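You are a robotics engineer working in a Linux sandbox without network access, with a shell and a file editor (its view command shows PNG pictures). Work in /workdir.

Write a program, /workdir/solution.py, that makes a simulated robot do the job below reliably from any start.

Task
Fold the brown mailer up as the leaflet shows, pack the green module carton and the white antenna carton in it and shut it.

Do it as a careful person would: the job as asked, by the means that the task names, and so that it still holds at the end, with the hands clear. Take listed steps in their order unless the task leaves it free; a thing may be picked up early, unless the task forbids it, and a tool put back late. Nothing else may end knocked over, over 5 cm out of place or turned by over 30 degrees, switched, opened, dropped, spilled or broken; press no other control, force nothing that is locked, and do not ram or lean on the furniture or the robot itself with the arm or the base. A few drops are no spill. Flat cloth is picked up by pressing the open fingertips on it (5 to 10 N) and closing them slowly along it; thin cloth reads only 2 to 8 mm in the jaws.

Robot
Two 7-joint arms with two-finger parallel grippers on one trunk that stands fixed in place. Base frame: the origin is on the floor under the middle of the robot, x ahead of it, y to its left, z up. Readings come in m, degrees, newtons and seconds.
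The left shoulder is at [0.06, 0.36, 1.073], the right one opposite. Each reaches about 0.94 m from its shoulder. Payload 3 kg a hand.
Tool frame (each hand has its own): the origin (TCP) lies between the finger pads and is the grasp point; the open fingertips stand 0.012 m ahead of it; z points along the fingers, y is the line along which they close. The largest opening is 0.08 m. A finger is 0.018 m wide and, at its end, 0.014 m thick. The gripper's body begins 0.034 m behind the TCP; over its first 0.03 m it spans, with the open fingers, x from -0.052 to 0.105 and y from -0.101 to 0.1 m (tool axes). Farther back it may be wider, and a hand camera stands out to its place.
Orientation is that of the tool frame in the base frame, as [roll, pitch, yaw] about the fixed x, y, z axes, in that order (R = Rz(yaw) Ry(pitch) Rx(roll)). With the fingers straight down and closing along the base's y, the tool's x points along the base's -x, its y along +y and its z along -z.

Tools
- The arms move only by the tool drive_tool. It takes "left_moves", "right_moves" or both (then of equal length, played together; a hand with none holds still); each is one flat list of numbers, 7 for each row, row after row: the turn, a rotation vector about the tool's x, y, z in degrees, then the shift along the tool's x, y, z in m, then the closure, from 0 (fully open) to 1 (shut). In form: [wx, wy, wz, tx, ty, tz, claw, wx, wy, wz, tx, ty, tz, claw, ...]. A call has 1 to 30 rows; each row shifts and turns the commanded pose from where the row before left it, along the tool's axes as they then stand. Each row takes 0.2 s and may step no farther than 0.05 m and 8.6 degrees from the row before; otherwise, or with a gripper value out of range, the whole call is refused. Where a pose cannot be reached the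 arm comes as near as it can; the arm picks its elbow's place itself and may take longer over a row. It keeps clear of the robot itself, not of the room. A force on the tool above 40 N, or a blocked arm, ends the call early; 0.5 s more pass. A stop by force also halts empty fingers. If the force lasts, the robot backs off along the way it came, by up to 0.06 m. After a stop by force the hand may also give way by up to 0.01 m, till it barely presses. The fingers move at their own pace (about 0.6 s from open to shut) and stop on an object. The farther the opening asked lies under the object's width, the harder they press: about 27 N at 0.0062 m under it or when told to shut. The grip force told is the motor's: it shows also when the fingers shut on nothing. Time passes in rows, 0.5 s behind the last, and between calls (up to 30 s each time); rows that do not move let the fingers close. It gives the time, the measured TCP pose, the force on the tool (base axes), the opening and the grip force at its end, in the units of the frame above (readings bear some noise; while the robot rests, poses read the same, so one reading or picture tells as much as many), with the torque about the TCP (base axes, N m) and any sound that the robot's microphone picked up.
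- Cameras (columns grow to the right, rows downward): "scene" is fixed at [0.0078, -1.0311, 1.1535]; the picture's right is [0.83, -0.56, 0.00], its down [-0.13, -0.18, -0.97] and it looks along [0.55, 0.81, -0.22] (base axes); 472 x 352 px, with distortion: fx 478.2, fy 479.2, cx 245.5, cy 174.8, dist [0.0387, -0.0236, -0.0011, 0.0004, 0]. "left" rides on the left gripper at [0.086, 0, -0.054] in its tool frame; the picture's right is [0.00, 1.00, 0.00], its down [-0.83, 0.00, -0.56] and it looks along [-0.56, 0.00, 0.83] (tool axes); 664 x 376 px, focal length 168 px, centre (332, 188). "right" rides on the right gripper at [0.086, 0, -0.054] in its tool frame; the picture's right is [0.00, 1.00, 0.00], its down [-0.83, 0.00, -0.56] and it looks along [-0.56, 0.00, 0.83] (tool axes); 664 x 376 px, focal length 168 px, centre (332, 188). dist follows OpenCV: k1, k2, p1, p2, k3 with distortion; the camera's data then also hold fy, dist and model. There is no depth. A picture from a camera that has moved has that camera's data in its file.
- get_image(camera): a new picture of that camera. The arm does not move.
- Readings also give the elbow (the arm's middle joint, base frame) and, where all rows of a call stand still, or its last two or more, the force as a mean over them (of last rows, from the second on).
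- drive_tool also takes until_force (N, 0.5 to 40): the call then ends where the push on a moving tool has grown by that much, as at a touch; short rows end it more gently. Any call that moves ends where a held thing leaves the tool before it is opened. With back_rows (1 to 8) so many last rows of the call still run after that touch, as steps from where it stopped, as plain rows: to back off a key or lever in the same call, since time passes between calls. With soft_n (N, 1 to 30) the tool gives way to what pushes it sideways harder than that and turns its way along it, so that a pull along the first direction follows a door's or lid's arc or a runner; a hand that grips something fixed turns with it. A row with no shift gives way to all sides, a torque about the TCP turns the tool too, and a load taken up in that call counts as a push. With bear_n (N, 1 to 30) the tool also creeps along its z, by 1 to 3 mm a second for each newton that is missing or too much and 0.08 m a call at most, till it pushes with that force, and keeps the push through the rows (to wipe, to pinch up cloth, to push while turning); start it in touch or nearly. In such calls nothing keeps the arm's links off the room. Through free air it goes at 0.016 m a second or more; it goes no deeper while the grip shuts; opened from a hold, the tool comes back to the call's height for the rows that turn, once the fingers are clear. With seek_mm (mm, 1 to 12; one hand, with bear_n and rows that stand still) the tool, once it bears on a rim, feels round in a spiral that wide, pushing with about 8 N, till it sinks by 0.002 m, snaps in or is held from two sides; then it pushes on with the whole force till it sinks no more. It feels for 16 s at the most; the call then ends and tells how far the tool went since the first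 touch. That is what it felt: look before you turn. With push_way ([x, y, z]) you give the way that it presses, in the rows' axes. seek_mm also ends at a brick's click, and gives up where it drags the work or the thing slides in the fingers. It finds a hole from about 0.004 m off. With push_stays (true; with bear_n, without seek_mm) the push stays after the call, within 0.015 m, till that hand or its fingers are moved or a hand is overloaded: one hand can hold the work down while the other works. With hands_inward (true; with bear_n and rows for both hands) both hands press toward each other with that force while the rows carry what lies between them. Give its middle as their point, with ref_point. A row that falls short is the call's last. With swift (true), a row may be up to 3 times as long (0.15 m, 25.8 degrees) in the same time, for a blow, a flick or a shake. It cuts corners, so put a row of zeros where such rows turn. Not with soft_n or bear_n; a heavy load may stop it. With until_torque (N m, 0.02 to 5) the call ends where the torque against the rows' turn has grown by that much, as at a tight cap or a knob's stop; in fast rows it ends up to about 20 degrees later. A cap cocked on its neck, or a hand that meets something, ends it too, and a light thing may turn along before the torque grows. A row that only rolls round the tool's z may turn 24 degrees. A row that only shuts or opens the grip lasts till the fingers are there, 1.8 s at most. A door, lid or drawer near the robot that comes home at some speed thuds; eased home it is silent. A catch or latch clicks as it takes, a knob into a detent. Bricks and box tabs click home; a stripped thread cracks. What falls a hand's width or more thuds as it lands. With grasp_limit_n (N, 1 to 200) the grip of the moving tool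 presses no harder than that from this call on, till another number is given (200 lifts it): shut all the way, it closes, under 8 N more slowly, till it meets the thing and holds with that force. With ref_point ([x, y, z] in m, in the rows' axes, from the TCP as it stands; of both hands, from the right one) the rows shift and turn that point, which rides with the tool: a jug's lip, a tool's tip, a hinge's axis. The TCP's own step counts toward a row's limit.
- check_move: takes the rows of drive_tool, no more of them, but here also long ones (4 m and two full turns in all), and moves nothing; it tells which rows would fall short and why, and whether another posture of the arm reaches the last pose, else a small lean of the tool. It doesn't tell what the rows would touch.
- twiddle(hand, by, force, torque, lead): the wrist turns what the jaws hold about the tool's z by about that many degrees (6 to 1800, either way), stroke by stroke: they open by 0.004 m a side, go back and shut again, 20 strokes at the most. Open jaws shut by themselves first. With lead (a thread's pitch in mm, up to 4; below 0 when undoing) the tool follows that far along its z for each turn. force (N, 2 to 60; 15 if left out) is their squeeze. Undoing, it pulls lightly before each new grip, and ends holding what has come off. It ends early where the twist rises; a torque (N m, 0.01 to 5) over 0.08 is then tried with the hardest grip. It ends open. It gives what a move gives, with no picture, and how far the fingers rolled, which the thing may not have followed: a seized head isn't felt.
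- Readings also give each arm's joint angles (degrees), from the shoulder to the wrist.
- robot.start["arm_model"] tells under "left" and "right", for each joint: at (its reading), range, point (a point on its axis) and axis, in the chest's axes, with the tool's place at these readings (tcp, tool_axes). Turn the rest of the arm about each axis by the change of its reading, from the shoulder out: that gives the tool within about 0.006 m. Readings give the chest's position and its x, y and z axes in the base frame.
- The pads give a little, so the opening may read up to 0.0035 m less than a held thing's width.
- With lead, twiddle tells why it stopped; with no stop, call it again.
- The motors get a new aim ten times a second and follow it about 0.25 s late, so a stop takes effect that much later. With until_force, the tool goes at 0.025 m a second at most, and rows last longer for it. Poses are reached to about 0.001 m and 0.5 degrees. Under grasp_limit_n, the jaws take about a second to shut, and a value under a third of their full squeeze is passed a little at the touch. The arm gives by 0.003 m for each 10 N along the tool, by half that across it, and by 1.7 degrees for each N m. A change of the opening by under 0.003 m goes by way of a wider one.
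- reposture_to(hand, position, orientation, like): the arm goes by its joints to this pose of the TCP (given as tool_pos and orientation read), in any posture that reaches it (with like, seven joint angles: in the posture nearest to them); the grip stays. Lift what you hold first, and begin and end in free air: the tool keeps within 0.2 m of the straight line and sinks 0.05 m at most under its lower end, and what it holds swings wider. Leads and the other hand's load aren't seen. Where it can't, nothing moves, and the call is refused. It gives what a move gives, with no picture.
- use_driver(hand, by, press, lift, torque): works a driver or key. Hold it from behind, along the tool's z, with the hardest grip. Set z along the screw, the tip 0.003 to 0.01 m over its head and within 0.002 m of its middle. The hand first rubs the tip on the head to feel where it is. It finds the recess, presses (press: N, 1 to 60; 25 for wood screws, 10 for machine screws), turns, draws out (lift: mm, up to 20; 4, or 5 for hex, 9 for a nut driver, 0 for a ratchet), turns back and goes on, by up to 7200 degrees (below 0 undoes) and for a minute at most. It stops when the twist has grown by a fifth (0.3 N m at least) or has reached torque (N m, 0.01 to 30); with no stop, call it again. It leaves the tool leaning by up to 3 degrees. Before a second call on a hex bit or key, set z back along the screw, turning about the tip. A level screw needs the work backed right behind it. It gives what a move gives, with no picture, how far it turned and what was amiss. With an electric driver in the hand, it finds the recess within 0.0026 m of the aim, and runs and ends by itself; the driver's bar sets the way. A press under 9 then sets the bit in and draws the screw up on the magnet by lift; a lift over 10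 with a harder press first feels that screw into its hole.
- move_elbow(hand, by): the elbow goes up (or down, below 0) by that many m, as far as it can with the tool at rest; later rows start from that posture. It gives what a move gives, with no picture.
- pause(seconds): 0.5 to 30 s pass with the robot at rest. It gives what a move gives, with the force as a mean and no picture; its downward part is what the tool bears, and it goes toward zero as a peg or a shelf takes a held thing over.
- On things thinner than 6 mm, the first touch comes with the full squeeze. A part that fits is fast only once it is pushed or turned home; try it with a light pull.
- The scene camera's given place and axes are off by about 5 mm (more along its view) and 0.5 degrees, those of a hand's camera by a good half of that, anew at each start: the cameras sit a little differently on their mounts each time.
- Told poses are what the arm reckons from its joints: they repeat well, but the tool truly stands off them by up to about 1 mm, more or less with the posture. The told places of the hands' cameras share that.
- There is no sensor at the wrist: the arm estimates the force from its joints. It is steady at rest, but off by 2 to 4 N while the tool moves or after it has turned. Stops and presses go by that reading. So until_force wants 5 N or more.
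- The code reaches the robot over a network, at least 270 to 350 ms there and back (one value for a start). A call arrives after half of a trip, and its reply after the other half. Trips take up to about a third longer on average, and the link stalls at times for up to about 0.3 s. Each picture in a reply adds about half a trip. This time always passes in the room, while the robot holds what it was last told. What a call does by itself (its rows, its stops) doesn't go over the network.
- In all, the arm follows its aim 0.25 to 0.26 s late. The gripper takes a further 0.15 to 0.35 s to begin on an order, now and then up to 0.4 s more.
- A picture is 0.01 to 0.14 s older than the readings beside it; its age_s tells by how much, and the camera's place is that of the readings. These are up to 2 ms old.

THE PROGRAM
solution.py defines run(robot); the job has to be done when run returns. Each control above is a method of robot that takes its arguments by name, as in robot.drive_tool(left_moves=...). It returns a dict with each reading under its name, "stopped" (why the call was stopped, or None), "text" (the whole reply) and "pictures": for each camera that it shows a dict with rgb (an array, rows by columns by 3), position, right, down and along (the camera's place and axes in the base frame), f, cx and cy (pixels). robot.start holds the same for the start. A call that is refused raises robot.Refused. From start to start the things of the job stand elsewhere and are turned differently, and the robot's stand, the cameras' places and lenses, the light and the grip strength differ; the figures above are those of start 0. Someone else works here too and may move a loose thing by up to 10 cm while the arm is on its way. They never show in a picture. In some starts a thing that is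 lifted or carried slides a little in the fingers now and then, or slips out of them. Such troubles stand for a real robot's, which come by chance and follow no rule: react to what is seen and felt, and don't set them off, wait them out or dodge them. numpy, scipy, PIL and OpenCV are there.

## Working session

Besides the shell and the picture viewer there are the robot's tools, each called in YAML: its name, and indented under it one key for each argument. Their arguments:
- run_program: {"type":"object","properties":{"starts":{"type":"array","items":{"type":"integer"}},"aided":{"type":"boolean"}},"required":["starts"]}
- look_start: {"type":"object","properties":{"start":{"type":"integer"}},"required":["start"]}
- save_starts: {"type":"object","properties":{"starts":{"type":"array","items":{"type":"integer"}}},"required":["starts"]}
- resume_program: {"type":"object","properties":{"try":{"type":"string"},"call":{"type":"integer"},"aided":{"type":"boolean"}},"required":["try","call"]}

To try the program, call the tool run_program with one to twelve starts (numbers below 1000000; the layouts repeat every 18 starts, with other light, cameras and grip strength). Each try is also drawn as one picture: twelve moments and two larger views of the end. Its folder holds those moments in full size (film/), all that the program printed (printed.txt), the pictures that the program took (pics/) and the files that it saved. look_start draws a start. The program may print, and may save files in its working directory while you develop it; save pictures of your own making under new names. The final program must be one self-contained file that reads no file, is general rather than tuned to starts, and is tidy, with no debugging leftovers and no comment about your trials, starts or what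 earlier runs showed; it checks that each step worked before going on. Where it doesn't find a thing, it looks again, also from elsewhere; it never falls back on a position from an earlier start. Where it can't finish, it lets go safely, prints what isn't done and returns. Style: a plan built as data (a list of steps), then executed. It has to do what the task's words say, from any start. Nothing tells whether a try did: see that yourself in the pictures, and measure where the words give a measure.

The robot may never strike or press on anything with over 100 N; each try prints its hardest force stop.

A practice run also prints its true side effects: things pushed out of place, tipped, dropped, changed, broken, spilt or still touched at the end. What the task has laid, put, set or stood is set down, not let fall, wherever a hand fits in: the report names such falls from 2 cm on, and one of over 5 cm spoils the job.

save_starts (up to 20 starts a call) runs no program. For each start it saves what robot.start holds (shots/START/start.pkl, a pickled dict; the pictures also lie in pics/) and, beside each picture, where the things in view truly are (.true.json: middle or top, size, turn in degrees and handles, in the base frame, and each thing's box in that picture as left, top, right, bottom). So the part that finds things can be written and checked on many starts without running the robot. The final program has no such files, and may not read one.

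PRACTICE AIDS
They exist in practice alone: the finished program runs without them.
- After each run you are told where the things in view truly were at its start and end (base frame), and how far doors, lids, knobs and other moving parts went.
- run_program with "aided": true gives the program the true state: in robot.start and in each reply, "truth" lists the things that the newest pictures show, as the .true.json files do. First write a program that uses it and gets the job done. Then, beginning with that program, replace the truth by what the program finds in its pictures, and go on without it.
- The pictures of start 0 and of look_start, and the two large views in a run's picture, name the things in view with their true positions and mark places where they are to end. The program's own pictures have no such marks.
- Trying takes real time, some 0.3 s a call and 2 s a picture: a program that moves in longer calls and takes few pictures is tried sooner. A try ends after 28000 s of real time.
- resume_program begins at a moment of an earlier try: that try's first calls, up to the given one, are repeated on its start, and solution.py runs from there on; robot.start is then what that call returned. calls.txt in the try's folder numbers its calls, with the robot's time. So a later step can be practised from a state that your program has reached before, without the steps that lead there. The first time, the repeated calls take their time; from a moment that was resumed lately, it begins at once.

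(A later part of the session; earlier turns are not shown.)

```bash
cd /workdir && cat src/10_arms.py src/20_shape.py
```

```text
"""Fold the brown mailer, pack the two cartons and shut it.

Lengths are in mm and angles in degrees. The box frame has its origin on the table under
the middle of the mailer's floor, u to the right, v toward the lid and z up. A hand is +1
(right) or -1 (left). A way point is [x, y, z, yaw, lean x, lean y, opening]: the middle
between the fingertips, the turn about the fingers (at 0 the hand's camera is on the side of
the robot or of the box's front), the lean of the hand from upright, and the jaws' opening.
"""
import re
from collections import namedtuple
from contextlib import suppress

import cv2
import numpy as np
from scipy import ndimage, optimize, spatial
from scipy.spatial.transform import Rotation

HANDS = {1: "right", -1: "left"}
RIGHT, LEFT = 1, -1
TABLE = 740.0
TIP = 12.0
DOWN = np.diag([-1.0, 1.0, -1.0])


class Trouble(Exception):
    """A step did not work."""


def cos(angle):
    return np.cos(np.radians(angle))


def sin(angle):
    return np.sin(np.radians(angle))


def vec(*values):
    return np.array(values, float)


def wrap(angle, about=0.0, period=360.0):
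    return (angle - about + period / 2) % period - period / 2 + about


def turn(*rotation_vector):
    return cv2.Rodrigues(np.radians(vec(*rotation_vector)))[0]


def span(first, last, step=5.0):
    """Values from first to last, both included, at most a step apart."""
    return np.linspace(first, last, int(np.ceil(abs(last - first) / step)) + 1)


def tool_axes(way):
    return turn(-way[5], way[4], 0) @ turn(0, 0, way[3]) @ DOWN


def angles_of(axes):
    slant = np.hypot(*axes[:2, 2])
    lean = -axes[:2, 2] / max(slant, 1e-9) * np.degrees(np.arctan2(slant, -axes[2, 2]))
    upright = turn(-lean[1], lean[0], 0).T @ axes @ DOWN
    return np.r_[np.degrees(np.arctan2(upright[1, 0], upright[0, 0])), lean]


def mirrored(side, way):
    return vec(*way) * [side, 1, 1, side, side, 1, 1]


def mirrored_base(hand, way):
    return vec(*way) * [1, hand, 1, hand, 1, hand, 1]


def raised(way, by):
    return vec(*way) + [0, 0, by, 0, 0, 0, 0]


class Frame:
    """A frame on the table; its heading is the direction of its v axis."""

    def __init__(self, x, y, heading):
        self.origin = vec(x, y, TABLE)
        self.heading = heading
        self.pose = vec(x, y, heading)
        self.axes = turn(0, 0, heading - 90)

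    def point(self, points):
        return self.origin + np.asarray(points, float) @ self.axes.T

    def local(self, points):
        return (points - self.origin) @ self.axes

    def to_base(self, way):
        lean = self.axes[:2, :2] @ way[4:6]
        return np.r_[self.point(way[:3]), way[3] + self.heading, lean, way[6]]

    def to_local(self, way):
        lean = way[4:6] @ self.axes[:2, :2]
        return np.r_[self.local(way[:3]), way[3] - self.heading, lean, way[6]]


class Arms:
    """Drives the hands through way points of the base frame."""

    def __init__(self, robot):
        self.robot = robot
        self.clicks = 0
        self.reading = robot.pause(seconds=0.5)
        self.aim = {hand: self.felt(hand) for hand in HANDS}

    def felt(self, hand):
        """The way point at which the hand really is."""
        name = HANDS[hand]
        axes = Rotation.from_euler("xyz", self.reading[name + "_orientation"], degrees=True).as_matrix()
        yaw, *lean = angles_of(axes)
        tip = 1000 * vec(*self.reading[name + "_tool_pos"]) + TIP * axes[:, 2]
        return np.r_[tip, wrap(yaw, 80 * hand), lean, 1000 * self.reading[name + "_grip_width"]]

    def load(self, hand):
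        return np.linalg.norm(self.reading[HANDS[hand] + "_force"])

    @staticmethod
    def row(first, second):
        a, b = tool_axes(first), tool_axes(second)
        shift = second[:3] - TIP * b[:, 2] - first[:3] + TIP * a[:, 2]
        rotation = Rotation.from_matrix(a.T @ b).as_rotvec(degrees=True)
        return [*rotation, *(a.T @ shift / 1000), np.clip(1 - second[6] / 80, 0, 1)]

    def move(self, paths, step=40.0):
        """Play equally long lists of way points, one for each hand that moves."""
        dense = {hand: [self.aim[hand]] for hand in paths}
        for ways in zip(*paths.values()):
            legs = {}
            for hand, way in zip(paths, ways):
                legs[hand] = np.r_[way[:3], wrap(way[3], 80 * hand), way[4:]] - dense[hand][-1]
            count = int(np.ceil(max(
                max(np.linalg.norm(leg[:3]) / step, (abs(leg[3]) + np.hypot(*leg[4:6])) / 8, 0.5)
                for leg in legs.values())))
            for hand, leg in legs.items():
                dense[hand] += list(dense[hand][-1] + np.outer(np.arange(1, count + 1) / count, leg))
        total = len(next(iter(dense.values()))) - 1
        for first in range(0, total, 30):
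            self.drive({hand: ways[first:first + 31] for hand, ways in dense.items()})

    def drive(self, paths, patience=2):
        moves = {HANDS[hand] + "_moves": [float(x) for a, b in zip(ways, ways[1:]) for x in self.row(a, b)]
                 for hand, ways in paths.items()}
        self.reading = self.robot.drive_tool(**moves)
        self.clicks += self.reading["text"].count("click")
        for hand, ways in paths.items():
            self.aim[hand] = ways[-1]
        reasons = [line for line in self.reading["text"].split("\n") if "out of reach" in line]
        if self.reading["stopped"]:
            reasons.append(self.reading["stopped"])
        if any(np.linalg.norm((self.felt(hand) - self.aim[hand])[:6]) > 14 for hand in paths):
            reasons.append("a hand was held back")
        if not reasons:
            return
        wanted, self.aim = self.aim, {hand: np.r_[self.felt(hand)[:6], self.aim[hand][6]] for hand in HANDS}
        # Card that merely shifts between the jaws is reported as lost, too.
        shifted = re.search(r"row (\d+) \((\w+) hand\): the held thing left", reasons[0])
        if not (shifted and patience and self.reading[shifted[2] + "_grip_width"] > 0.001):
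            raise Trouble(reasons[0])
        rows = range(int(shifted[1]), len(next(iter(paths.values()))))
        self.drive({hand: [self.aim[hand]] + [paths[hand][row] if hand in paths else wanted[hand] for row in rows]
                    for hand in HANDS}, patience - 1)

    def settle(self, hand):
        """Take up the drift between the aim and a hand that is in free air."""
        self.aim[hand] = np.r_[self.felt(hand)[:3], self.aim[hand][3:]]

    def reposture(self, hand, way, like):
        """Go by the joints to a way point in free air, unless the arm already stands much like that."""
        name = HANDS[hand]
        there = np.linalg.norm(self.aim[hand][:3] - way[:3]) < 1
        if there and np.abs(vec(*self.reading[name + "_joint angles"]) - like).max() < 15:
            return
        axes = tool_axes(way)
        self.reading = self.robot.reposture_to(
            hand=name, position=((way[:3] - TIP * axes[:, 2]) / 1000).tolist(), like=list(like),
            orientation=Rotation.from_matrix(axes).as_euler("xyz", degrees=True).tolist())
        self.aim[hand] = np.r_[way[:6], self.aim[hand][6]]


# The mailer's creases and edges when it lies flat.
CARD = 3.0
FLOOR_U, FLOOR_V = 98.3, 61.5
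WALL, LID, TUCK = 62.5, 119.5, 57.8
EAR_U, WING_U = 94.5, 87.0
OUTER, RIDGE, INNER = 63.1, 6.8, 59.3
SIDE = OUTER + RIDGE + INNER
BLANK_MIDDLE, BLANK_RADIUS = 55.0, 257.0
RIM = CARD + OUTER
CARTONS = {"green": (72.0, 46.0, 18.0), "white": (96.0, 30.0, 18.0)}


def whole(*half):
    return [*half, *[(-u, v) for u, v in reversed(half)]]


def list_panels():
    """Each panel's parent, a point of its crease, the way out from there, and its outline."""
    lid_v, tuck_v, ridge_u = FLOOR_V + WALL, FLOOR_V + WALL + LID, FLOOR_U + OUTER
    inner_u = ridge_u + RIDGE
    panels = {
        "floor": (None, (0, 0), (0, 1), whole((FLOOR_U, -FLOOR_V), (FLOOR_U, FLOOR_V))),
        "front": ("floor", (0, -FLOOR_V), (0, -1), whole((EAR_U, -lid_v), (EAR_U, -FLOOR_V))),
        "back": ("floor", (0, FLOOR_V), (0, 1), whole((EAR_U, FLOOR_V), (EAR_U, lid_v))),
        "lid": ("back", (0, lid_v), (0, 1), whole((WING_U + 1, lid_v), (WING_U + 1, tuck_v))),
        "tuck": ("lid", (0, tuck_v), (0, 1), whole((83, tuck_v), (83, 282), (77.5, 296), (64, tuck_v + TUCK))),
    }
    ear = [(EAR_U, 64), (152.5, 64), (152.5, 107), (130, 119.3), (EAR_U, 122)]
    wing = [(WING_U, 126), (102.5, 132), (117, 142.5), (130, 158.5), (141, 177.5), (141.5, 219.5), (WING_U, 238)]
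    end = [(228.7, -56), (228.7, -46), (232, -44), (232, -22), (228.7, -20)]
    inner = [(inner_u, -59), *end, *[(u, -v) for u, v in reversed(end)], (inner_u, 59)]
    for side in HANDS:
        for name, parent, crease, outline in (
                ("front ear", "front", EAR_U, [(u, -v) for u, v in reversed(ear)]),
                ("back ear", "back", EAR_U, ear),
                ("wing", "lid", WING_U, wing),
                ("outer", "floor", FLOOR_U, [(FLOOR_U, -62), (ridge_u, -63), (ridge_u, 63), (FLOOR_U, 62)]),
                ("ridge", ("outer", side), ridge_u, [(ridge_u, -59), (inner_u, -59), (inner_u, 59), (ridge_u, 59)]),
                ("inner", ("ridge", side), inner_u, inner)):
            panels[name, side] = (parent, (side * crease, 0), (side, 0), [(side * u, v) for u, v in outline[::side]])
    return panels


class Shape:
    """Hinged slabs of one colour, known by spots along their edges. A pose is (x, y, heading)."""

    def __init__(self, colour, panels, thickness, pitch):
        self.colour, self.panels, self.thickness = colour, panels, thickness
        self.owners, spots = [], []
        for index, (*_, outline) in enumerate(panels.values()):
            corners = np.array(outline, float)
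            for a, b in zip(corners, np.roll(corners, -1, 0)):
                length = np.linalg.norm(b - a)
                along = (b - a) / length
                rim = along[1], -along[0], 0
                for distance in span(1, length - 1, pitch):
                    for face in (-1, 1):
                        self.owners.append(index)
                        spots.append([(*(a + distance * along), face * thickness / 2), rim, (0, 0, face)])
        self.owners, self.flat = np.array(self.owners), np.array(spots)

    def placements(self, pose, bends):
        """For each panel, the turn and shift that take it from the flat drawing to its place."""
        frame = Frame(*pose)
        placed = {None: (frame.axes, frame.point((0, 0, self.thickness / 2)))}
        for name, (parent, crease, outward, _) in self.panels.items():
            axes, origin = placed[parent]
            bend = turn(*bends.get(name, 0) * vec(outward[1], -outward[0], 0))
            crease = vec(*crease, 0)
            placed[name] = axes @ bend, origin + axes @ (crease - bend @ crease)
        return [placed[name] for name in self.panels]

    def spots(self, pose, bends):
        """The spots in the base frame, and the normals of the rim and the face that meet at each."""
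        axes, origins = (np.array(part)[self.owners] for part in zip(*self.placements(pose, bends)))
        points, rims, faces = np.einsum("nij,nkj->kni", axes, self.flat)
        return points + origins, rims, faces


PANELS = list_panels()
MAILER = Shape("brown", PANELS, CARD, 9)
CARTON_SHAPES = {
    colour: Shape(colour, {"body": (None, (0, 0), (0, 1), whole((wide / 2, -long / 2), (wide / 2, long / 2)))}, high, 4)
    for colour, (long, wide, high) in CARTONS.items()}
```

```bash
cd /workdir && cat src/30_eyes.py src/40_card.py src/90_run.py
```

```text
CAMERAS = ("left", "right", "scene")
CELL = 4.0
GRID = np.stack(np.mgrid[180:1000:CELL, -680:680:CELL, TABLE:TABLE + 1], -1)[:, :, 0]
# From these clarities on, a carton counts as glimpsed or as plainly seen.
GLIMPSED, PLAIN = 0.5, 0.68
Sighting = namedtuple("Sighting", "clarity pose")


def sample(image, pixels, outside=np.nan):
    """The image's values at pixels (column, row), of which there is a list or a table."""
    table = np.float32(pixels).reshape(len(pixels), -1, 2)
    return cv2.remap(image, table, None, cv2.INTER_LINEAR, borderValue=outside).reshape(pixels.shape[:-1])


def ramp(values, low, high):
    return np.float32(np.clip((values - low) / (high - low), 0, 1))


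class Camera:
    """What is learnt about a camera: how it sees the table's colour and how it sits on its mount."""

    def __init__(self, play):
        self.play = play * vec(0.3, 0.3, 0.3, 3, 3, 3)
        self.mount = np.zeros(6)
        self.cast = None


class View:
    """A picture, as maps from 0 to 1 of how much each pixel looks like the table or a thing."""

    def __init__(self, picture, camera):
        self.camera = camera
        self.focal, self.centre = vec(picture["f"], picture.get("fy", picture["f"])), vec(picture["cx"], picture["cy"])
        self.told = 1000 * vec(*picture["position"]), np.array([picture[key] for key in ("right", "down", "along")]).T
        rgb = np.float32(picture["rgb"])
        if "dist" in picture:
            lens = np.vstack([np.c_[np.diag(self.focal), self.centre], (0, 0, 1)])
            rgb = cv2.undistort(rgb, lens, vec(*picture["dist"]))
        red, green, blue = np.moveaxis(np.log(cv2.GaussianBlur(rgb, (0, 0), 0.7) + 4), -1, 0)
        warmth, tint = red - blue, green - (red + blue) / 2
        if camera.cast is None:
            bluest = warmth < np.percentile(warmth, 5) + 0.1
            camera.cast = np.median(warmth[bluest]), np.median(tint[bluest])
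        warmth, tint = warmth - camera.cast[0], tint - camera.cast[1]
        self.table = ramp(np.hypot(warmth, 1.5 * tint), 0.2, 0.1)
        self.card = ramp(warmth, 0.5, 0.62)
        self.maps = {"brown": np.float32(np.interp(warmth, [0, 0.8], [0, 1])), "green": ramp(tint, 0, 0.26),
                     "white": ramp(warmth, 0, 0.24) * ramp(warmth, 0.6, 0.48)}
        self.light = green - np.average(green, weights=self.table + 1e-6)

    def stand(self):
        position, axes = self.told
        return position + axes @ self.camera.mount[3:], axes @ turn(*self.camera.mount[:3])

    def project(self, points):
        """The pixels of points and the pixels per mm there; points too near fall far off the picture."""
        position, axes = self.stand()
        local = (points - position) @ axes
        depth = np.maximum(local[..., 2:], 10)
        pixels = np.where(depth > 10, self.centre - 0.5 + self.focal * local[..., :2] / depth, -9999)
        return pixels, self.focal[0] / depth[..., 0]

    def at(self, image, points, outside=0.0):
        return sample(image, self.project(points)[0], outside)

    def silhouette(self, shape, points):
        pixels = self.project(points)[0]
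        mask = np.zeros(self.table.shape, np.uint8)
        for index in range(len(shape.panels)):
            own = pixels[(shape.owners == index) & (pixels[:, 0] > -9999)]
            if len(own) > 2:
                cv2.fillConvexPoly(mask, cv2.convexHull(np.int32(8 * own)), 1, shift=3)
        return mask

    def contrast(self, shape, pose, image):
        """From 0 to 1, how well a map fills a thing's silhouette while table or card lie all round it."""
        points = shape.spots(pose, {})[0]
        scale = max(self.project(points.mean(0))[1], 1)
        beyond = ndimage.distance_transform_edt(np.pad(self.silhouette(shape, points), 30) == 0) / scale
        inside, ring = np.pad(image, 30)[beyond == 0], np.pad(self.table + self.card, 30)[(beyond > 3) & (beyond < 7)]
        return min(inside.mean() / 0.6, 1) * ring.mean() if len(inside) and len(ring) else 0

    def edges(self, shape, spots, reach):
        """Which spots should be on the silhouette, the way out from them, and how far out it is seen."""
        points, rims, faces = spots
        pixels, scale = self.project(points)
        sight = self.stand()[0] - points
        along = self.project(points + np.cross(faces, rims))[0] - pixels
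        normals = along[:, ::-1] * [1, -1] / (np.linalg.norm(along, axis=1, keepdims=True) + 1e-9)
        normals *= np.sign(np.sum(normals * (self.project(points + rims + faces)[0] - pixels), 1, keepdims=True))
        beside = pixels[:, None] + normals[:, None] * [[2.5], [5]]
        covered = sample(np.float32(self.silhouette(shape, points)), beside, 1)
        chosen = np.flatnonzero((np.sum(sight * rims, 1) * np.sum(sight * faces, 1) < 0) & (covered.max(1) < 0.2))
        if not len(chosen):
            return chosen, normals[chosen], np.zeros(0)
        offsets = np.outer(np.maximum(scale[chosen], 1), np.arange(-reach - 2, reach + 2.1, 0.5))
        profiles = sample(self.maps[shape.colour], pixels[chosen, None] + offsets[..., None] * normals[chosen, None])
        windows = np.lib.stride_tricks.sliding_window_view(profiles, 9, axis=1)
        inner, outer = windows[..., 0], windows[..., -1]
        falling = (inner > 0.7) & (outer < np.minimum(inner - 0.25, 0.6))
        steepness = np.where(falling, windows[..., 3] - windows[..., 5], 0)
        rows, best = np.arange(len(chosen)), np.nan_to_num(steepness).argmax(1)
        drops = np.maximum(-np.diff(windows[rows, best]), 1e-6)
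        seen = offsets[rows, best] + (offsets[:, 1] - offsets[:, 0]) * (drops @ np.arange(0.5, 8)) / drops.sum(1)
        return chosen, normals[chosen], np.where(steepness[rows, best] > 0.08, seen, np.nan)


def fit(views, shape, pose, bends, loose=(), cameras=()):
    """Fit a pose, the loose bends and the given cameras' mounts to the silhouettes' edges.

    Returns the pose, all bends and the share of the silhouette that is seen where it should be.
    """
    first = np.r_[pose, [bends[name] for name in loose], np.zeros(6 * len(cameras))]
    play = np.concatenate([[100, 100, 50], np.full(len(loose), 4.0), *[camera.play / 3 for camera in cameras]])

    def unpack(values):
        values = first + values * play
        for camera, mount in zip(cameras, values[3 + len(loose):].reshape(-1, 6)):
            camera.mount = mount
        return values[:3], {**bends, **dict(zip(loose, values[3:]))}

    def misses(values, matches):
        points = shape.spots(*unpack(values))[0]
        return np.concatenate([(np.sum(view.project(points[chosen])[0] * normals, 1) - goals) / noise
                               for view, (chosen, normals, goals, noise) in zip(views, matches)])

    def costs(values, matches, slack):
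        miss = np.nan_to_num(misses(values, matches))
        return np.r_[np.sign(miss) * slack * np.sqrt(np.log1p((miss / slack) ** 2)), values]

    values = np.zeros(len(first))
    for reach in (8, 5, 3, 2):
        spots, matches = shape.spots(*unpack(values)), []
        for view in views:
            chosen, normals, seen = view.edges(shape, spots, reach)
            pixels, scale = view.project(spots[0][chosen])
            matches.append((chosen, normals, np.sum(pixels * normals, 1) + seen, np.hypot(0.4, scale)))
        values = optimize.least_squares(costs, values, args=(matches, reach / 2), method="lm", max_nfev=200).x
    return *unpack(values), np.mean(np.r_[np.abs(misses(values, matches)) < 2, 0])


def search(views, bends, pose, reach, swing):
    """The pose, within reach and swing of the given one, at which the mailer covers the most card."""
    shifts = np.stack(np.meshgrid(span(-reach, reach, 12), span(-reach, reach, 12), [0]), -1).reshape(-1, 1, 3)
    found = []
    for heading in pose[2] + span(-swing, swing, 5):
        points, rims, _ = MAILER.spots((*pose[:2], heading), bends)
        points = (points - 3 * rims)[::12] + shifts
        scores = sum(view.at(view.card - view.table, points).sum(1) for view in views)
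        found.append((scores.max(), *(pose[:2] + shifts[scores.argmax(), 0, :2]), wrap(heading)))
    return vec(*max(found)[1:])


def scan(views, pose, bends, name):
    """The bend of one crease that explains the silhouettes best; where they don't tell, the given one."""
    gains = [view.card - view.table - 0.1 for view in views]

    def score(angle):
        points = MAILER.spots(pose, {**bends, name: angle})[0]
        explained = sum(gain[view.silhouette(MAILER, points) > 0].sum() / view.project(points.mean(0))[1] ** 2
                        for view, gain in zip(views, gains))
        return explained - 2 * abs(angle - bends[name])

    return max(np.r_[bends[name], np.arange(-40, 125, 5)], key=score)


def follow(views, pose, bends, doubtful):
    """The mailer's pose and bends now. Creases that are flat or latched square count as fixed."""
    def settled(place):
        angles, loose = bends, [name for name in bends if name in doubtful or bends[name] not in (0, 90)]
        for _ in range(2 if doubtful else 1):
            angles = dict(angles)
            for name in doubtful:
                angles[name] = scan(views, place, {**angles, name: bends[name]}, name)
            place, angles, share = fit(views, MAILER, place, angles, loose)
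        return place, angles, share

    best = settled(pose)
    for enough, swing in ((0.5, 45), (0.3, 180)):
        if best[2] < enough:
            best = max(best, settled(search(views, bends, pose, 132, swing)), key=lambda found: found[2])
    if best[2] < 0.25:
        raise Trouble("the mailer is not seen as it should be")
    return best[:2]


def spot_carton(views, colour, allowed=True):
    """The likeliest sighting of a carton that lies on one of the allowed cells."""
    length, width, height = CARTONS[colour]
    tops = [view.maps[colour] * (ramp(view.light, 0.05, 0.3) if colour == "white" else 1) for view in views]
    top = sum(view.at(image - view.table - view.card, GRID + [0, 0, height]) for view, image in zip(views, tops))
    ground = np.max([view.at(view.table + view.card, GRID) for view in views], 0)
    offsets = np.stack(np.mgrid[-18:19, -18:19], -1) * CELL
    headings, scores = np.arange(0, 180, 10), []
    for heading in headings:
        beyond = (np.abs(offsets @ turn(0, 0, heading)[:2, :2]) - [length / 2, width / 2]).max(-1)
        inside, ring = (np.float32(mask / mask.sum()) for mask in (beyond < 0, (beyond > 5) & (beyond < 16)))
        scores.append(cv2.filter2D(top / len(views), -1, inside - ring) + cv2.filter2D(ground, -1, 2 * ring - inside))
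    best, turned = np.max(scores, 0), headings[np.argmax(scores, 0)]
    peaks = sorted(zip(*np.nonzero(allowed & (best == ndimage.maximum_filter(best, 15)))), key=lambda cell: -best[cell])
    shape, sightings = CARTON_SHAPES[colour], [Sighting(0, None)]
    for cell in peaks[:3]:
        pose, _, share = fit(views, shape, vec(*GRID[cell][:2], turned[cell]), {})
        if np.linalg.norm(pose[:2] - GRID[cell][:2]) < 15:
            contrast = max(view.contrast(shape, pose, image) for view, image in zip(views, tops))
            sightings.append(Sighting(np.sqrt(contrast * share), pose))
    return max(sightings, key=lambda sighting: sighting.clarity)


def carton_among(view, places, colour):
    """At which of these cells inside the mailer a carton's top is seen."""
    green = view.at(view.maps["green"], places) > 0.6
    light = view.at(view.light, places)
    white = (view.at(view.card, places, 1) < 0.5) & (light > np.median(light) + 0.2)
    return green if colour == "green" else white & ~ndimage.binary_dilation(green, iterations=2)


def distances(places, points):
    """How far each place lies from the nearest of the points, seen from above."""
    return spatial.cKDTree(points[:, :2]).query(places[..., :2])[0]


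def room_on_table(views, things):
    """For each cell, how far it is to the table's edge or to anything but the given loose things."""
    free = np.uint8(sum(view.at(view.table, GRID) for view in views) > 0.9)
    for shape, pose in things:
        cells = (shape.spots(pose, {})[0] - GRID[0, 0])[:, 1::-1] / CELL
        for index in range(len(shape.panels)):
            outline = cv2.convexHull(np.int32(np.round(cells[shape.owners == index])))
            cv2.fillConvexPoly(free, outline, 1)
            cv2.polylines(free, [outline], True, 1, int(3 + 2 * shape.thickness / CELL))
    return CELL * ndimage.distance_transform_edt(np.pad(cv2.medianBlur(free, 3), 1))[1:-1, 1:-1]


class Flap:
    """A flap's plane of motion: r runs outward from its crease, z up from the table."""

    def __init__(self, crease, outward, length):
        self.crease, self.outward, self.length = vec(*crease), vec(*outward), length
        self.yaw = np.degrees(np.arctan2(outward[0], -outward[1]))

    def way(self, r, z, lean=0.0, yaw=0.0, gap=0.0):
        return np.r_[self.crease + r * self.outward, z, self.yaw + yaw, lean * self.outward, gap]

    def behind(self, angle, radius, aside=0.0):
        """A point of the flap's outside and the normal there; aside runs along u or v."""
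        outward, along = np.r_[self.outward, 0], np.r_[np.abs(self.outward[::-1]), 0]
        return outside(np.r_[self.crease, CARD / 2] + aside * along, outward, vec(0, 0, 1), angle, radius)


def outside(hinge, flat, square, angle, radius):
    """A point and the normal on the outside of a panel that turns from flat toward square."""
    normal = sin(angle) * flat - cos(angle) * square
    return hinge + radius * (cos(angle) * flat + sin(angle) * square) + CARD / 2 * normal, normal


def box_axes(way):
    """The tool's axes at a way point of the box frame."""
    return tool_axes(way + [0, 0, 0, 90, 0, 0, 0])


def stance(axes):
    """The yaw and leans of the box frame's way point that has these axes."""
    return angles_of(axes) - [90, 0, 0]


def touching(spot, yaw, lean_u, lean_v):
    """The way point at which the shut fingertips touch a panel at a spot (point, normal)."""
    point, normal = spot
    way = vec(*point, yaw, lean_u, lean_v, 0)
    axes = box_axes(way)
    way[:3] += normal * (np.abs(normal @ axes[:, :2]) @ [9, 14])
    return way


def blend(*keys, step=5.0):
    """Rows of numbers that run evenly through the keys, a step apart at most."""
    keys = np.array(keys, float)
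    legs = [np.linspace(a, b, int(np.ceil(np.abs(b - a).max() / step)) + 1)[1:] for a, b in zip(keys, keys[1:])]
    return np.vstack([keys[0], *legs])


# After trouble in a step, its panels are looked at anew and the plan goes back by so many steps.
Step = namedtuple("Step", "name action arguments panels back", defaults=((), (), 0))

PLAN = [
    Step("find the things", Job.survey),
    Step("make room", Job.clear_room),
    Step("lay the blank square", Job.square_up, back=1),
    Step("keep the room clear", Job.clear_room),
    Step("raise the front wall", Job.raise_front, (), ["front"], back=3),
    Step("raise the back wall", Job.raise_back, (), ["back", "front"], back=1),
    Step("fold the back wall", Job.fold_back_wall, (), ["back"]),
    Step("fold the front wall", Job.fold_front_wall, (), ["front"]),
    Step("fold the right back ear", Job.fold_back_ear, [RIGHT], ["back", ("back ear", RIGHT)]),
    Step("fold the right front ear", Job.fold_front_ear, [RIGHT], ["front", ("front ear", RIGHT)]),
    Step("fold the left back ear", Job.fold_back_ear, [LEFT], ["back", ("back ear", LEFT)]),
    Step("fold the left front ear", Job.fold_front_ear, [LEFT], ["front", ("front ear", LEFT)]),
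    Step("set the back wall upright", Job.straighten_back, [LEFT], ["back"]),
    Step("keep the room clear", Job.clear_room),
    Step("lock the right side wall", Job.lock_side, [RIGHT], [("outer", RIGHT), ("ridge", RIGHT)]),
    Step("lock the left side wall", Job.lock_side, [LEFT], [("outer", LEFT), ("ridge", LEFT)]),
    Step("pack the green module carton", Job.pack, ["green"]),
    Step("pack the white antenna carton", Job.pack, ["white"]),
    Step("fold the tuck flap", Job.fold_tuck, [RIGHT], ["tuck"]),
    Step("fold the right wing", Job.fold_wing, [RIGHT], [("wing", RIGHT)]),
    Step("fold the left wing", Job.fold_wing, [LEFT], [("wing", LEFT)]),
    Step("shut the lid", Job.shut_lid, (), ["lid", "tuck"]),
    Step("press the lid home", Job.press_lid, (), ["lid", "tuck"], back=1),
]
ATTEMPTS = 5


def run(robot):
    job = Job(robot)
    failures = [0] * len(PLAN)
    index = 0
    while index < len(PLAN) and max(failures) < ATTEMPTS:
        step = PLAN[index]
        try:
            step.action(job, *step.arguments)
            index += 1
        except (Trouble, robot.Refused) as trouble:
            print(f"Trouble in '{step.name}': {trouble}")
            failures[index] += 1
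            index -= step.back
            for holder_first in (False, True, False, True):
                try:
                    job.recover(step.panels, holder_first)
                    break
                except (Trouble, robot.Refused) as further:
                    print(f"Trouble in drawing back: {further}")
            else:
                break
    if index < len(PLAN):
        print("Not done: " + "; ".join(step.name for step in PLAN[index:]))
    else:
        print("The mailer is folded, packed and shut.")
```

```bash
cd /workdir && sed -n 1,400p src/50_job.py
```

```text
REST = (560, -300, TABLE + 170, 90, 0, -20, 80)
REST_POSTURE = (3, 8, 0, 136, 31, 41, -112)
OUTLOOKS = [(590, -190, TABLE + 150, 145, 0, 0, 80), (430, -230, TABLE + 250, 0, 0, 0, 80)]
SIDE_OUTLOOKS = [(450, -330, TABLE + 220, 0, 0, 0, 80), (600, -330, TABLE + 190, 90, 0, 0, 80)]
LEEWAY = (25, 40, 8)
# Cartons go this far from the middle; leaning by this much, the hand's wide body clears the side wall.
BERTH, LEAN = 33, 12
FRONT_FLAP = Flap((58, -FLOOR_V), (0, -1), WALL)
BACK_FLAP = Flap((0, FLOOR_V), (0, 1), WALL)
SIDE_FLAP = Flap((FLOOR_U, 0), (1, 0), SIDE)
# Where parts of the hands come down near the table while they fold, in the box frame.
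HANDS_ROOM = np.array([(u, v, 0)
                       for v, far in ((-250, 90), (-180, 90), (-110, 290), (-15, 385), (15, 385), (100, 250))
                       for u in span(-far, far, 20)])


def shoulder(hand):
    return vec(60, -360 * hand)


class Job:
    """What is known about the things on the table, and the steps that work on them."""

    def __init__(self, robot):
        self.robot = robot
        self.arms = Arms(robot)
        self.cameras = {name: Camera(2 if name == "scene" else 1) for name in CAMERAS}
        self.box = self.work = self.room = None
        self.bends = {name: 0.0 for name in PANELS}
        self.cartons = {}
        self.holds = {}
        self.carried = {}
        self.free_half = LEFT

    # Looking.

    def look(self, *names):
        return [View(self.robot.get_image(camera=name)["pictures"][name], self.cameras[name])
                for name in names or CAMERAS]

    def look_round(self, outlooks):
        """Pictures of the whole table, taken by both hands from several sides."""
        views = []
        for way in outlooks:
            self.arms.move({hand: [mirrored_base(hand, way)] for hand in HANDS})
            views += self.look("left", "right")
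        self.rest(LEFT, RIGHT)
        return views + self.look()

    def locate(self, *doubtful):
        """Look where the mailer is and how it is bent; tells how far it has moved."""
        before = self.box.pose
        pose, self.bends = follow(self.look(), before, self.bends, doubtful)
        self.box = Frame(*pose)
        return np.linalg.norm((pose - before) * [1, 1, 2])

    def off_place(self, x, y, heading):
        """Whether the mailer is farther than this from the work place."""
        return np.any(np.abs(self.box.pose - self.work.pose)[:2] > (x, y)) or abs(wrap(self.box.heading)) > heading

    def expect(self, name, likely, least):
        """Check by sight that a crease is bent far enough."""
        self.bends[name] = likely
        self.locate(name)
        if self.bends[name] < least:
            raise Trouble(f"the panel stands at {self.bends[name]:.0f} degrees")

    def expect_square(self, name, least):
        self.expect(name, 92, least)
        self.bends[name] = 90

    # Moves in the box frame.

    def go(self, hand, *ways, step=40.0):
        self.go_both({hand: ways}, step)

    def go_both(self, paths, step=40.0):
        self.arms.move({hand: [self.box.to_base(vec(*way)) for way in ways] for hand, ways in paths.items()}, step)

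    def aim(self, hand):
        return self.box.to_local(self.arms.aim[hand])

    def felt(self, hand):
        return self.box.to_local(self.arms.felt(hand))

    def approach(self, ways):
        """Go to way points beside the mailer and follow it, should it have been moved meanwhile."""
        for _ in range(2):
            self.go_both({hand: [way] for hand, way in ways.items()})
            if self.holds or self.locate() < 8:
                return
            if self.off_place(*LEEWAY):
                break
        raise Trouble("the mailer does not stay in its place")

    def hop(self, hand, way, height=110.0):
        """Go up, across and down to a way point."""
        up, over = self.aim(hand), vec(*way)
        over[2] = max(over[2] + 14, height)
        if up[2] < height:
            self.go(hand, raised(up, height - up[2]))
        self.approach({hand: over})
        self.go(hand, raised(way, 14), raised(way, 4), way)
        self.arms.settle(hand)

    def shift(self, hand, u=0.0, v=0.0, z=0.0, step=40.0):
        self.go(hand, self.aim(hand) + [u, v, z, 0, 0, 0, 0], step=step)

    def grip(self, hand, gap):
        self.arms.move({hand: [np.r_[self.arms.aim[hand][:6], gap]]})
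        return self.arms.felt(hand)[6]

    def seize(self, hand, width, what):
        if not -3.5 < self.grip(hand, 0) - width < 3 or self.arms.felt(hand)[6] < 1:
            raise Trouble(f"the {what} is not in the jaws")

    def let_go(self, hand, gap=60.0, back=45.0):
        self.grip(hand, gap)
        way = self.arms.aim[hand].copy()
        way[:3] -= back * tool_axes(way)[:, 2]
        self.arms.move({hand: [way]}, 15)
        self.holds.pop(hand, None)

    def gate(self, hand, way):
        """The way point by which a hand passes the upright lid on its way in or out."""
        return np.r_[210 * hand, np.clip(way[1], -62, -20), 110, way[3:5], 0, way[6]]

    def rest(self, *hands):
        """Take hands off the mailer and out to their own sides, from where their cameras see the work."""
        paths = {}
        for hand in hands:
            if self.holds.get(hand) == "flat":
                self.shift(hand, z=15, step=6)
            elif hand in self.holds:
                self.let_go(hand, 46)
            self.holds.pop(hand, None)
            up, way = self.arms.aim[hand].copy(), mirrored_base(hand, REST)
            if np.abs(up - way).max() > 1:
                up[2] = max(up[2], TABLE + 110)
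                local = self.box and self.box.to_local(up)
                inside = self.bends["back"] > 60 and local[0] * hand < 180 and local[1] < 30
                paths[hand] = [up, self.box.to_base(self.gate(hand, local)) if inside else up, way]
        if paths:
            self.arms.move(paths)
        for hand in paths:
            self.arms.reposture(hand, paths[hand][-1], REST_POSTURE)

    def recover(self, doubtful, holder_first):
        """Set down what is carried, let go of the mailer, draw back and look again."""
        if self.box is None:
            return
        for hand, grasp in list(self.carried.items()):
            if self.arms.felt(hand)[6] > 12:
                self.shift(hand, z=max(100 - self.aim(hand)[2], 0), step=15)
                self.arms.move({hand: [raised(grasp, 95)]}, 20)
                self.set_down(hand, self.box.to_local(grasp))
            self.carried.pop(hand, None)
        for hand in sorted(HANDS, key=lambda hand: hand in self.holds, reverse=holder_first):
            if np.hypot(*self.aim(hand)[:2]) < 260 and hand not in self.holds:
                gap = self.arms.aim[hand][6]
                self.let_go(hand, 30 if self.grip(hand, gap) > gap + 1 else gap)
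            self.rest(hand)
        self.locate(*doubtful)
        if self.off_place(*LEEWAY) and self.bends["front"] > 66 and self.bends["lid"] < 15:
            self.draw_mailer(self.work)

    # Holding the mailer.

    def press(self, hand, u, v, yaw, lean_u, lean_v, depth, gap=0.0):
        """Hold the blank down with the fingertips."""
        way = touching((vec(u, v, CARD), vec(0, 0, 1)), yaw, lean_u, lean_v) + [0, 0, 0, 0, 0, 0, gap]
        self.hop(hand, raised(way, 8), 50)
        self.holds[hand] = "flat"
        self.go(hand, raised(way, -depth), step=2)

    def hold_flat(self, hand):
        """Press the side wall, while it still lies flat, on the table."""
        if self.holds.get(hand) != "flat":
            self.rest(hand)
            self.press(hand, 190 * hand, 0, 90 * hand, 22 * hand, 0, depth=8, gap=66)
        self.rest(-hand)

    def hold_wall(self, hand, wall):
        """Pinch the front wall, which sets it upright, or the finished side wall, and bear on it."""
        way, width, short = {"front wall": ((50, -FLOOR_V, 45, 90, 30, 0, 30), CARD, 8),
                             "side wall": ((95, -38, 47, 0, 0, -8, 30), RIDGE + CARD, 0)}[wall]
        if self.holds.get(hand) != wall:
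            self.rest(LEFT, RIGHT)
            self.go(hand, self.gate(hand, mirrored(hand, way)))
            self.hop(hand, mirrored(hand, way) + [0, -short, 0, 0, 0, 0, 30], 85)
            self.holds[hand] = wall
            self.go(hand, mirrored(hand, way), step=4)
            self.seize(hand, width, wall)
            self.shift(hand, z=-5, step=2)

    def draw_mailer(self, goal):
        """Move a mailer whose walls stand to another place."""
        hand = RIGHT if self.box.pose[1] + goal.pose[1] < 0 else LEFT
        self.hold_wall(hand, "side wall" if self.bends["inner", hand] == 90 else "front wall")
        held, first = raised(self.aim(hand), 6), (*self.box.pose[:2], wrap(self.box.heading))
        self.arms.move({hand: [Frame(*pose).to_base(held) for pose in blend(first, goal.pose)]})
        self.box = goal
        self.rest(hand)
        self.locate()

    # Handling the cartons.

    def open_table(self):
        """The cells on which a carton can lie outside the mailer."""
        return (self.room > 0) & np.any(np.abs(self.box.local(GRID)[..., :2]) > (FLOOR_U, FLOOR_V), -1)

    def find_carton(self, colour):
        """Look for a carton from where the hands rest and, till it is plainly seen, from other places."""
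        best = spot_carton(self.look(), colour, self.open_table())
        for hand in sorted(HANDS, key=lambda hand: hand * self.cartons[colour][1]):
            for way in (mirrored_base(hand, way) for way in SIDE_OUTLOOKS):
                if best.clarity < PLAIN:
                    self.arms.move({hand: [way]})
                    below = self.open_table() & (distances(GRID, way[None]) < 240)
                    best = max(best, spot_carton(self.look(HANDS[hand]), colour, below), key=lambda seen: seen.clarity)
            self.rest(hand)
        return best

    def pick(self, colour, pose):
        """Take a carton up by its long sides; tells with which hand."""
        hand, width = RIGHT if pose[1] < 0 else LEFT, CARTONS[colour][1]

        def grasping(x, y, heading):
            away = vec(x, y) - shoulder(hand)
            lean = -away / np.linalg.norm(away) * np.clip((np.linalg.norm(away) - 750) / 4, 0, 24)
            return vec(x, y, TABLE + 6, wrap(heading, 50 * hand, 180), *lean, width + 22)

        self.arms.move({hand: [raised(grasping(*pose), 100)]})
        for _ in range(3):
            self.arms.move({hand: [raised(grasping(*pose), 40)]}, 25)
            before = pose
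            clarity, pose = spot_carton(self.look(HANDS[hand]), colour, distances(GRID, before[None]) < 35)
            if clarity < PLAIN - 0.05:
                raise Trouble(f"the {colour} carton is not under the hand")
            if np.linalg.norm(pose[:2] - before[:2]) < 6 and abs(wrap(pose[2] - before[2], 0, 180)) < 8:
                break
        else:
            raise Trouble(f"the {colour} carton does not stay in its place")
        grasp = grasping(*pose)
        grasp[3] = wrap(grasp[3], self.arms.aim[hand][3], 180)
        self.arms.settle(hand)
        self.arms.move({hand: [raised(grasp, 20), grasp]}, 7)
        self.seize(hand, width, f"{colour} carton")
        self.carried[hand] = np.r_[grasp[:6], 0]
        self.shift(hand, z=18, step=9)
        return hand

    def touch_down(self, hand, place):
        """Come down to a way point, but only till the hand bears on something."""
        self.go(hand, raised(place, 36), raised(place, 24), step=15)
        self.arms.settle(hand)
        for height in (16, 10, 5, 1, -1.5):
            self.go(hand, raised(place, height), step=2)
            if self.felt(hand)[2] - self.aim(hand)[2] > 2:
                break

    def set_down(self, hand, place):
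        """Lower the carried carton till it stands, open the jaws and rise."""
        self.touch_down(hand, place)
        width = self.felt(hand)[6]
        self.grip(hand, width + 12)
        del self.carried[hand]
        self.shift(hand, z=100, step=15)
        if width < 12:
            raise Trouble("the carton has slipped out of the jaws")

    def drag(self, top):
        """Draw a packed carton away from the side wall with the edge of one pad on its top."""
        hand, gap = RIGHT if top[0] > 0 else LEFT, 50
        way = mirrored(hand, (abs(top[0]) + 5 - gap / 2, top[1], top[2] - 1 - gap / 2 * sin(LEAN), 0, -LEAN, 0, gap))
        self.go(hand, mirrored(hand, (280, 0, 115, 0, 0, 0, gap)), raised(way, 90))
        self.touch_down(hand, way)
        self.shift(hand, u=BERTH * hand - top[0], step=5)
        self.shift(hand, z=100, step=15)
        self.leave(hand)

    def leave(self, hand):
        """Go out to the side, past the lid's spread wing, and rest."""
        self.shift(hand, u=280 * hand - self.aim(hand)[0])
        self.rest(hand)

    def look_inside(self, colour, hand):
        """The middle of a carton's top in the mailer, or None if it is not seen there."""
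        length, width, height = CARTONS[colour]
        floor = np.stack(np.meshgrid(span(-84, 84, CELL), span(-52, 56, CELL), [CARD + height]), -1)[:, :, 0]
        self.go(hand, (20 * hand, 0, 115, 0, 0, 0, 80))
        top = floor[carton_among(*self.look(HANDS[hand]), self.box.point(floor), colour)]
        self.leave(hand)
        return top.mean(0) if len(top) * CELL ** 2 > 0.3 * length * width else None

    def put_in(self, colour, pose):
        """Carry a carton round the wing and over the side wall into the mailer's free half; tells with which hand."""
        u, v, _ = self.box.local(vec(*pose[:2], TABLE))
        if abs(u) < 205 and abs(v) < 100:
            self.draw_mailer(Frame(self.work.pose[0], 115 * np.sign(u), 0))
        hand, width = self.pick(colour, pose), CARTONS[colour][1]
        place = mirrored(self.free_half, (BERTH, 3, CARD + 6 + width / 2 * sin(LEAN), 0, -LEAN, 0, 0))
        self.shift(hand, u=hand * max(290 - hand * self.aim(hand)[0], 0), z=6, step=20)
        self.go(hand, mirrored(hand, (290, 0, 30, 0, 0, 0, 0)), step=20)
        self.approach({hand: mirrored(hand, (230, 0, 30, 0, 0, 0, 0))})
        self.go(hand, mirrored(hand, (200, 0, 88, 0, 0, 0, 0)), raised(place, 76), step=20)
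        self.set_down(hand, place)
        return hand

    # The steps.

    def survey(self):
        """Find the blank and the cartons, learn the cameras' mounts from the blank and choose a work place."""
        self.rest(LEFT, RIGHT)
        for outlooks in (OUTLOOKS, OUTLOOKS + SIDE_OUTLOOKS):
            for camera in self.cameras.values():
                camera.mount = np.zeros(6)
            views = self.look_round(outlooks)
            pose = fit(views, MAILER, search(views[2:], self.bends, vec(560, 0, 0), 288, 180), self.bends)[0]
            pose, _, share = fit(views, MAILER, pose, self.bends, cameras=list(self.cameras.values()))
            sightings = {colour: spot_carton(views, colour) for colour in CARTONS}
            if share > 0.6 and all(sighting.clarity > GLIMPSED for sighting in sightings.values()):
                break
        else:
            raise Trouble("the mailer or a carton is not seen")
        self.box = Frame(*pose)
        self.cartons = {colour: sighting.pose for colour, sighting in sightings.items()}
        self.room = room_on_table(views[:-1], [(MAILER, pose), *zip(CARTON_SHAPES.values(), self.cartons.values())])
        behind = GRID[(self.room == 0) & (GRID[..., 0] > 600)]
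        places = np.c_[np.arange(470, 410, -5) + BLANK_MIDDLE, np.zeros(12)]
        roomy = np.r_[distances(places[:-1], behind) > BLANK_RADIUS + 12, True]
        self.work = Frame(places[roomy][0, 0] - BLANK_MIDDLE, 0, 0)

    def slide_path(self, heading):
        """Frames that take the blank's middle to the work place and then turn it to the heading."""
        first, last = (frame.point((0, BLANK_MIDDLE, 0))[:2] for frame in (self.box, self.work))
        keys = (*first, wrap(self.box.heading)), (*last, wrap(self.box.heading)), (*last, heading)
        poses = blend(*np.array(keys) * [1, 1, 2.5], step=9) / [1, 1, 2.5]
        return [Frame(x - BLANK_MIDDLE * cos(a), y - BLANK_MIDDLE * sin(a), a) for x, y, a in poses]

    def clear_room(self):
        """Set cartons aside that lie where the blank or the hands have to pass."""
        frames = self.slide_path(0) if self.bends["front"] < 10 else [self.box]
        swept = [MAILER.spots(frame.pose, self.bends)[0][::4] for frame in frames]
        busy = np.vstack([*swept, frames[-1].point(HANDS_ROOM)])
        views = self.look()
        for colour in CARTONS:
            clarity, pose = spot_carton(views, colour, self.open_table())
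            if clarity < PLAIN and distances(pose if clarity > GLIMPSED else self.cartons[colour], busy) < 58:
                clarity, pose = self.find_carton(colour)
            if clarity < PLAIN:
                continue
            self.cartons[colour] = pose
            if distances(pose, busy) > 58:
                continue
            others = np.array([other for name, other in self.cartons.items() if name != colour])
            reach = np.linalg.norm(GRID[..., :2] - shoulder(RIGHT if pose[1] < 0 else LEFT), axis=-1)
            spare = np.min([distances(GRID, busy) - 60, self.room - 56, distances(GRID, others) - 120,
                            740 - reach, reach - 330], 0)
            merit = np.minimum(spare, 15) - np.linalg.norm(GRID[..., :2] - pose[:2], axis=-1) / 30
            x, y, _ = GRID[np.unravel_index(merit.argmax(), merit.shape)]
            hand = self.pick(colour, pose)
            place = vec(x, y, TABLE + 6, 0, 0, 0, 0)
            self.arms.move({hand: [raised(place, 18)]}, 20)
            self.set_down(hand, self.box.to_local(place))
            self.cartons[colour] = vec(x, y, 0)
            self.rest(hand)

    def slide(self, height):
        """Move the blank with a fingertip in either notch between ear and wing; tells if they got there."""
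        heading, before = wrap(self.box.heading), self.box.origin
        # The blank lags a few degrees behind the fingers.
        side, goal = (1, -np.clip(heading, -3.5, 3.5)) if abs(heading) < 100 else (-1, 86 * np.sign(heading))
        wide, loose = ({hand: mirrored(side * hand, (u, v, height, 90, 0, 0, 0)) for hand in HANDS}
                       for u, v in ((146, 139), (136, 137)))
        self.approach({hand: raised(wide[hand], 60) for hand in HANDS})
        if np.linalg.norm(self.box.origin - before) > 15:
            raise Trouble("the blank has been moved")
        self.go_both({hand: [raised(wide[hand], 16), raised(wide[hand], 5)] for hand in HANDS})
        for hand in HANDS:
            self.arms.settle(hand)
        frames, arrived = self.slide_path(goal), True
        try:
            self.go_both({hand: [wide[hand], loose[hand]] for hand in HANDS}, 2)
            self.arms.move({hand: [frame.to_base(loose[hand]) for frame in frames] for hand in HANDS})
        except Trouble:
            arrived = False
        self.box = min(frames, key=lambda frame: sum(
            np.linalg.norm((frame.to_base(loose[hand]) - self.arms.aim[hand])[:3]) for hand in HANDS))
        self.go_both({hand: [raised(loose[hand], 1), raised(wide[hand], 12), raised(wide[hand], 40)]
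                      for hand in HANDS}, 8)
        self.rest(LEFT, RIGHT)
        self.locate()
        return arrived

    def square_up(self):
        """Slide the blank to the work place; fingertips that catch on the table go higher the next time."""
        height = CARD / 2
        for _ in range(7):
            if not self.off_place(14, 25, 5):
```

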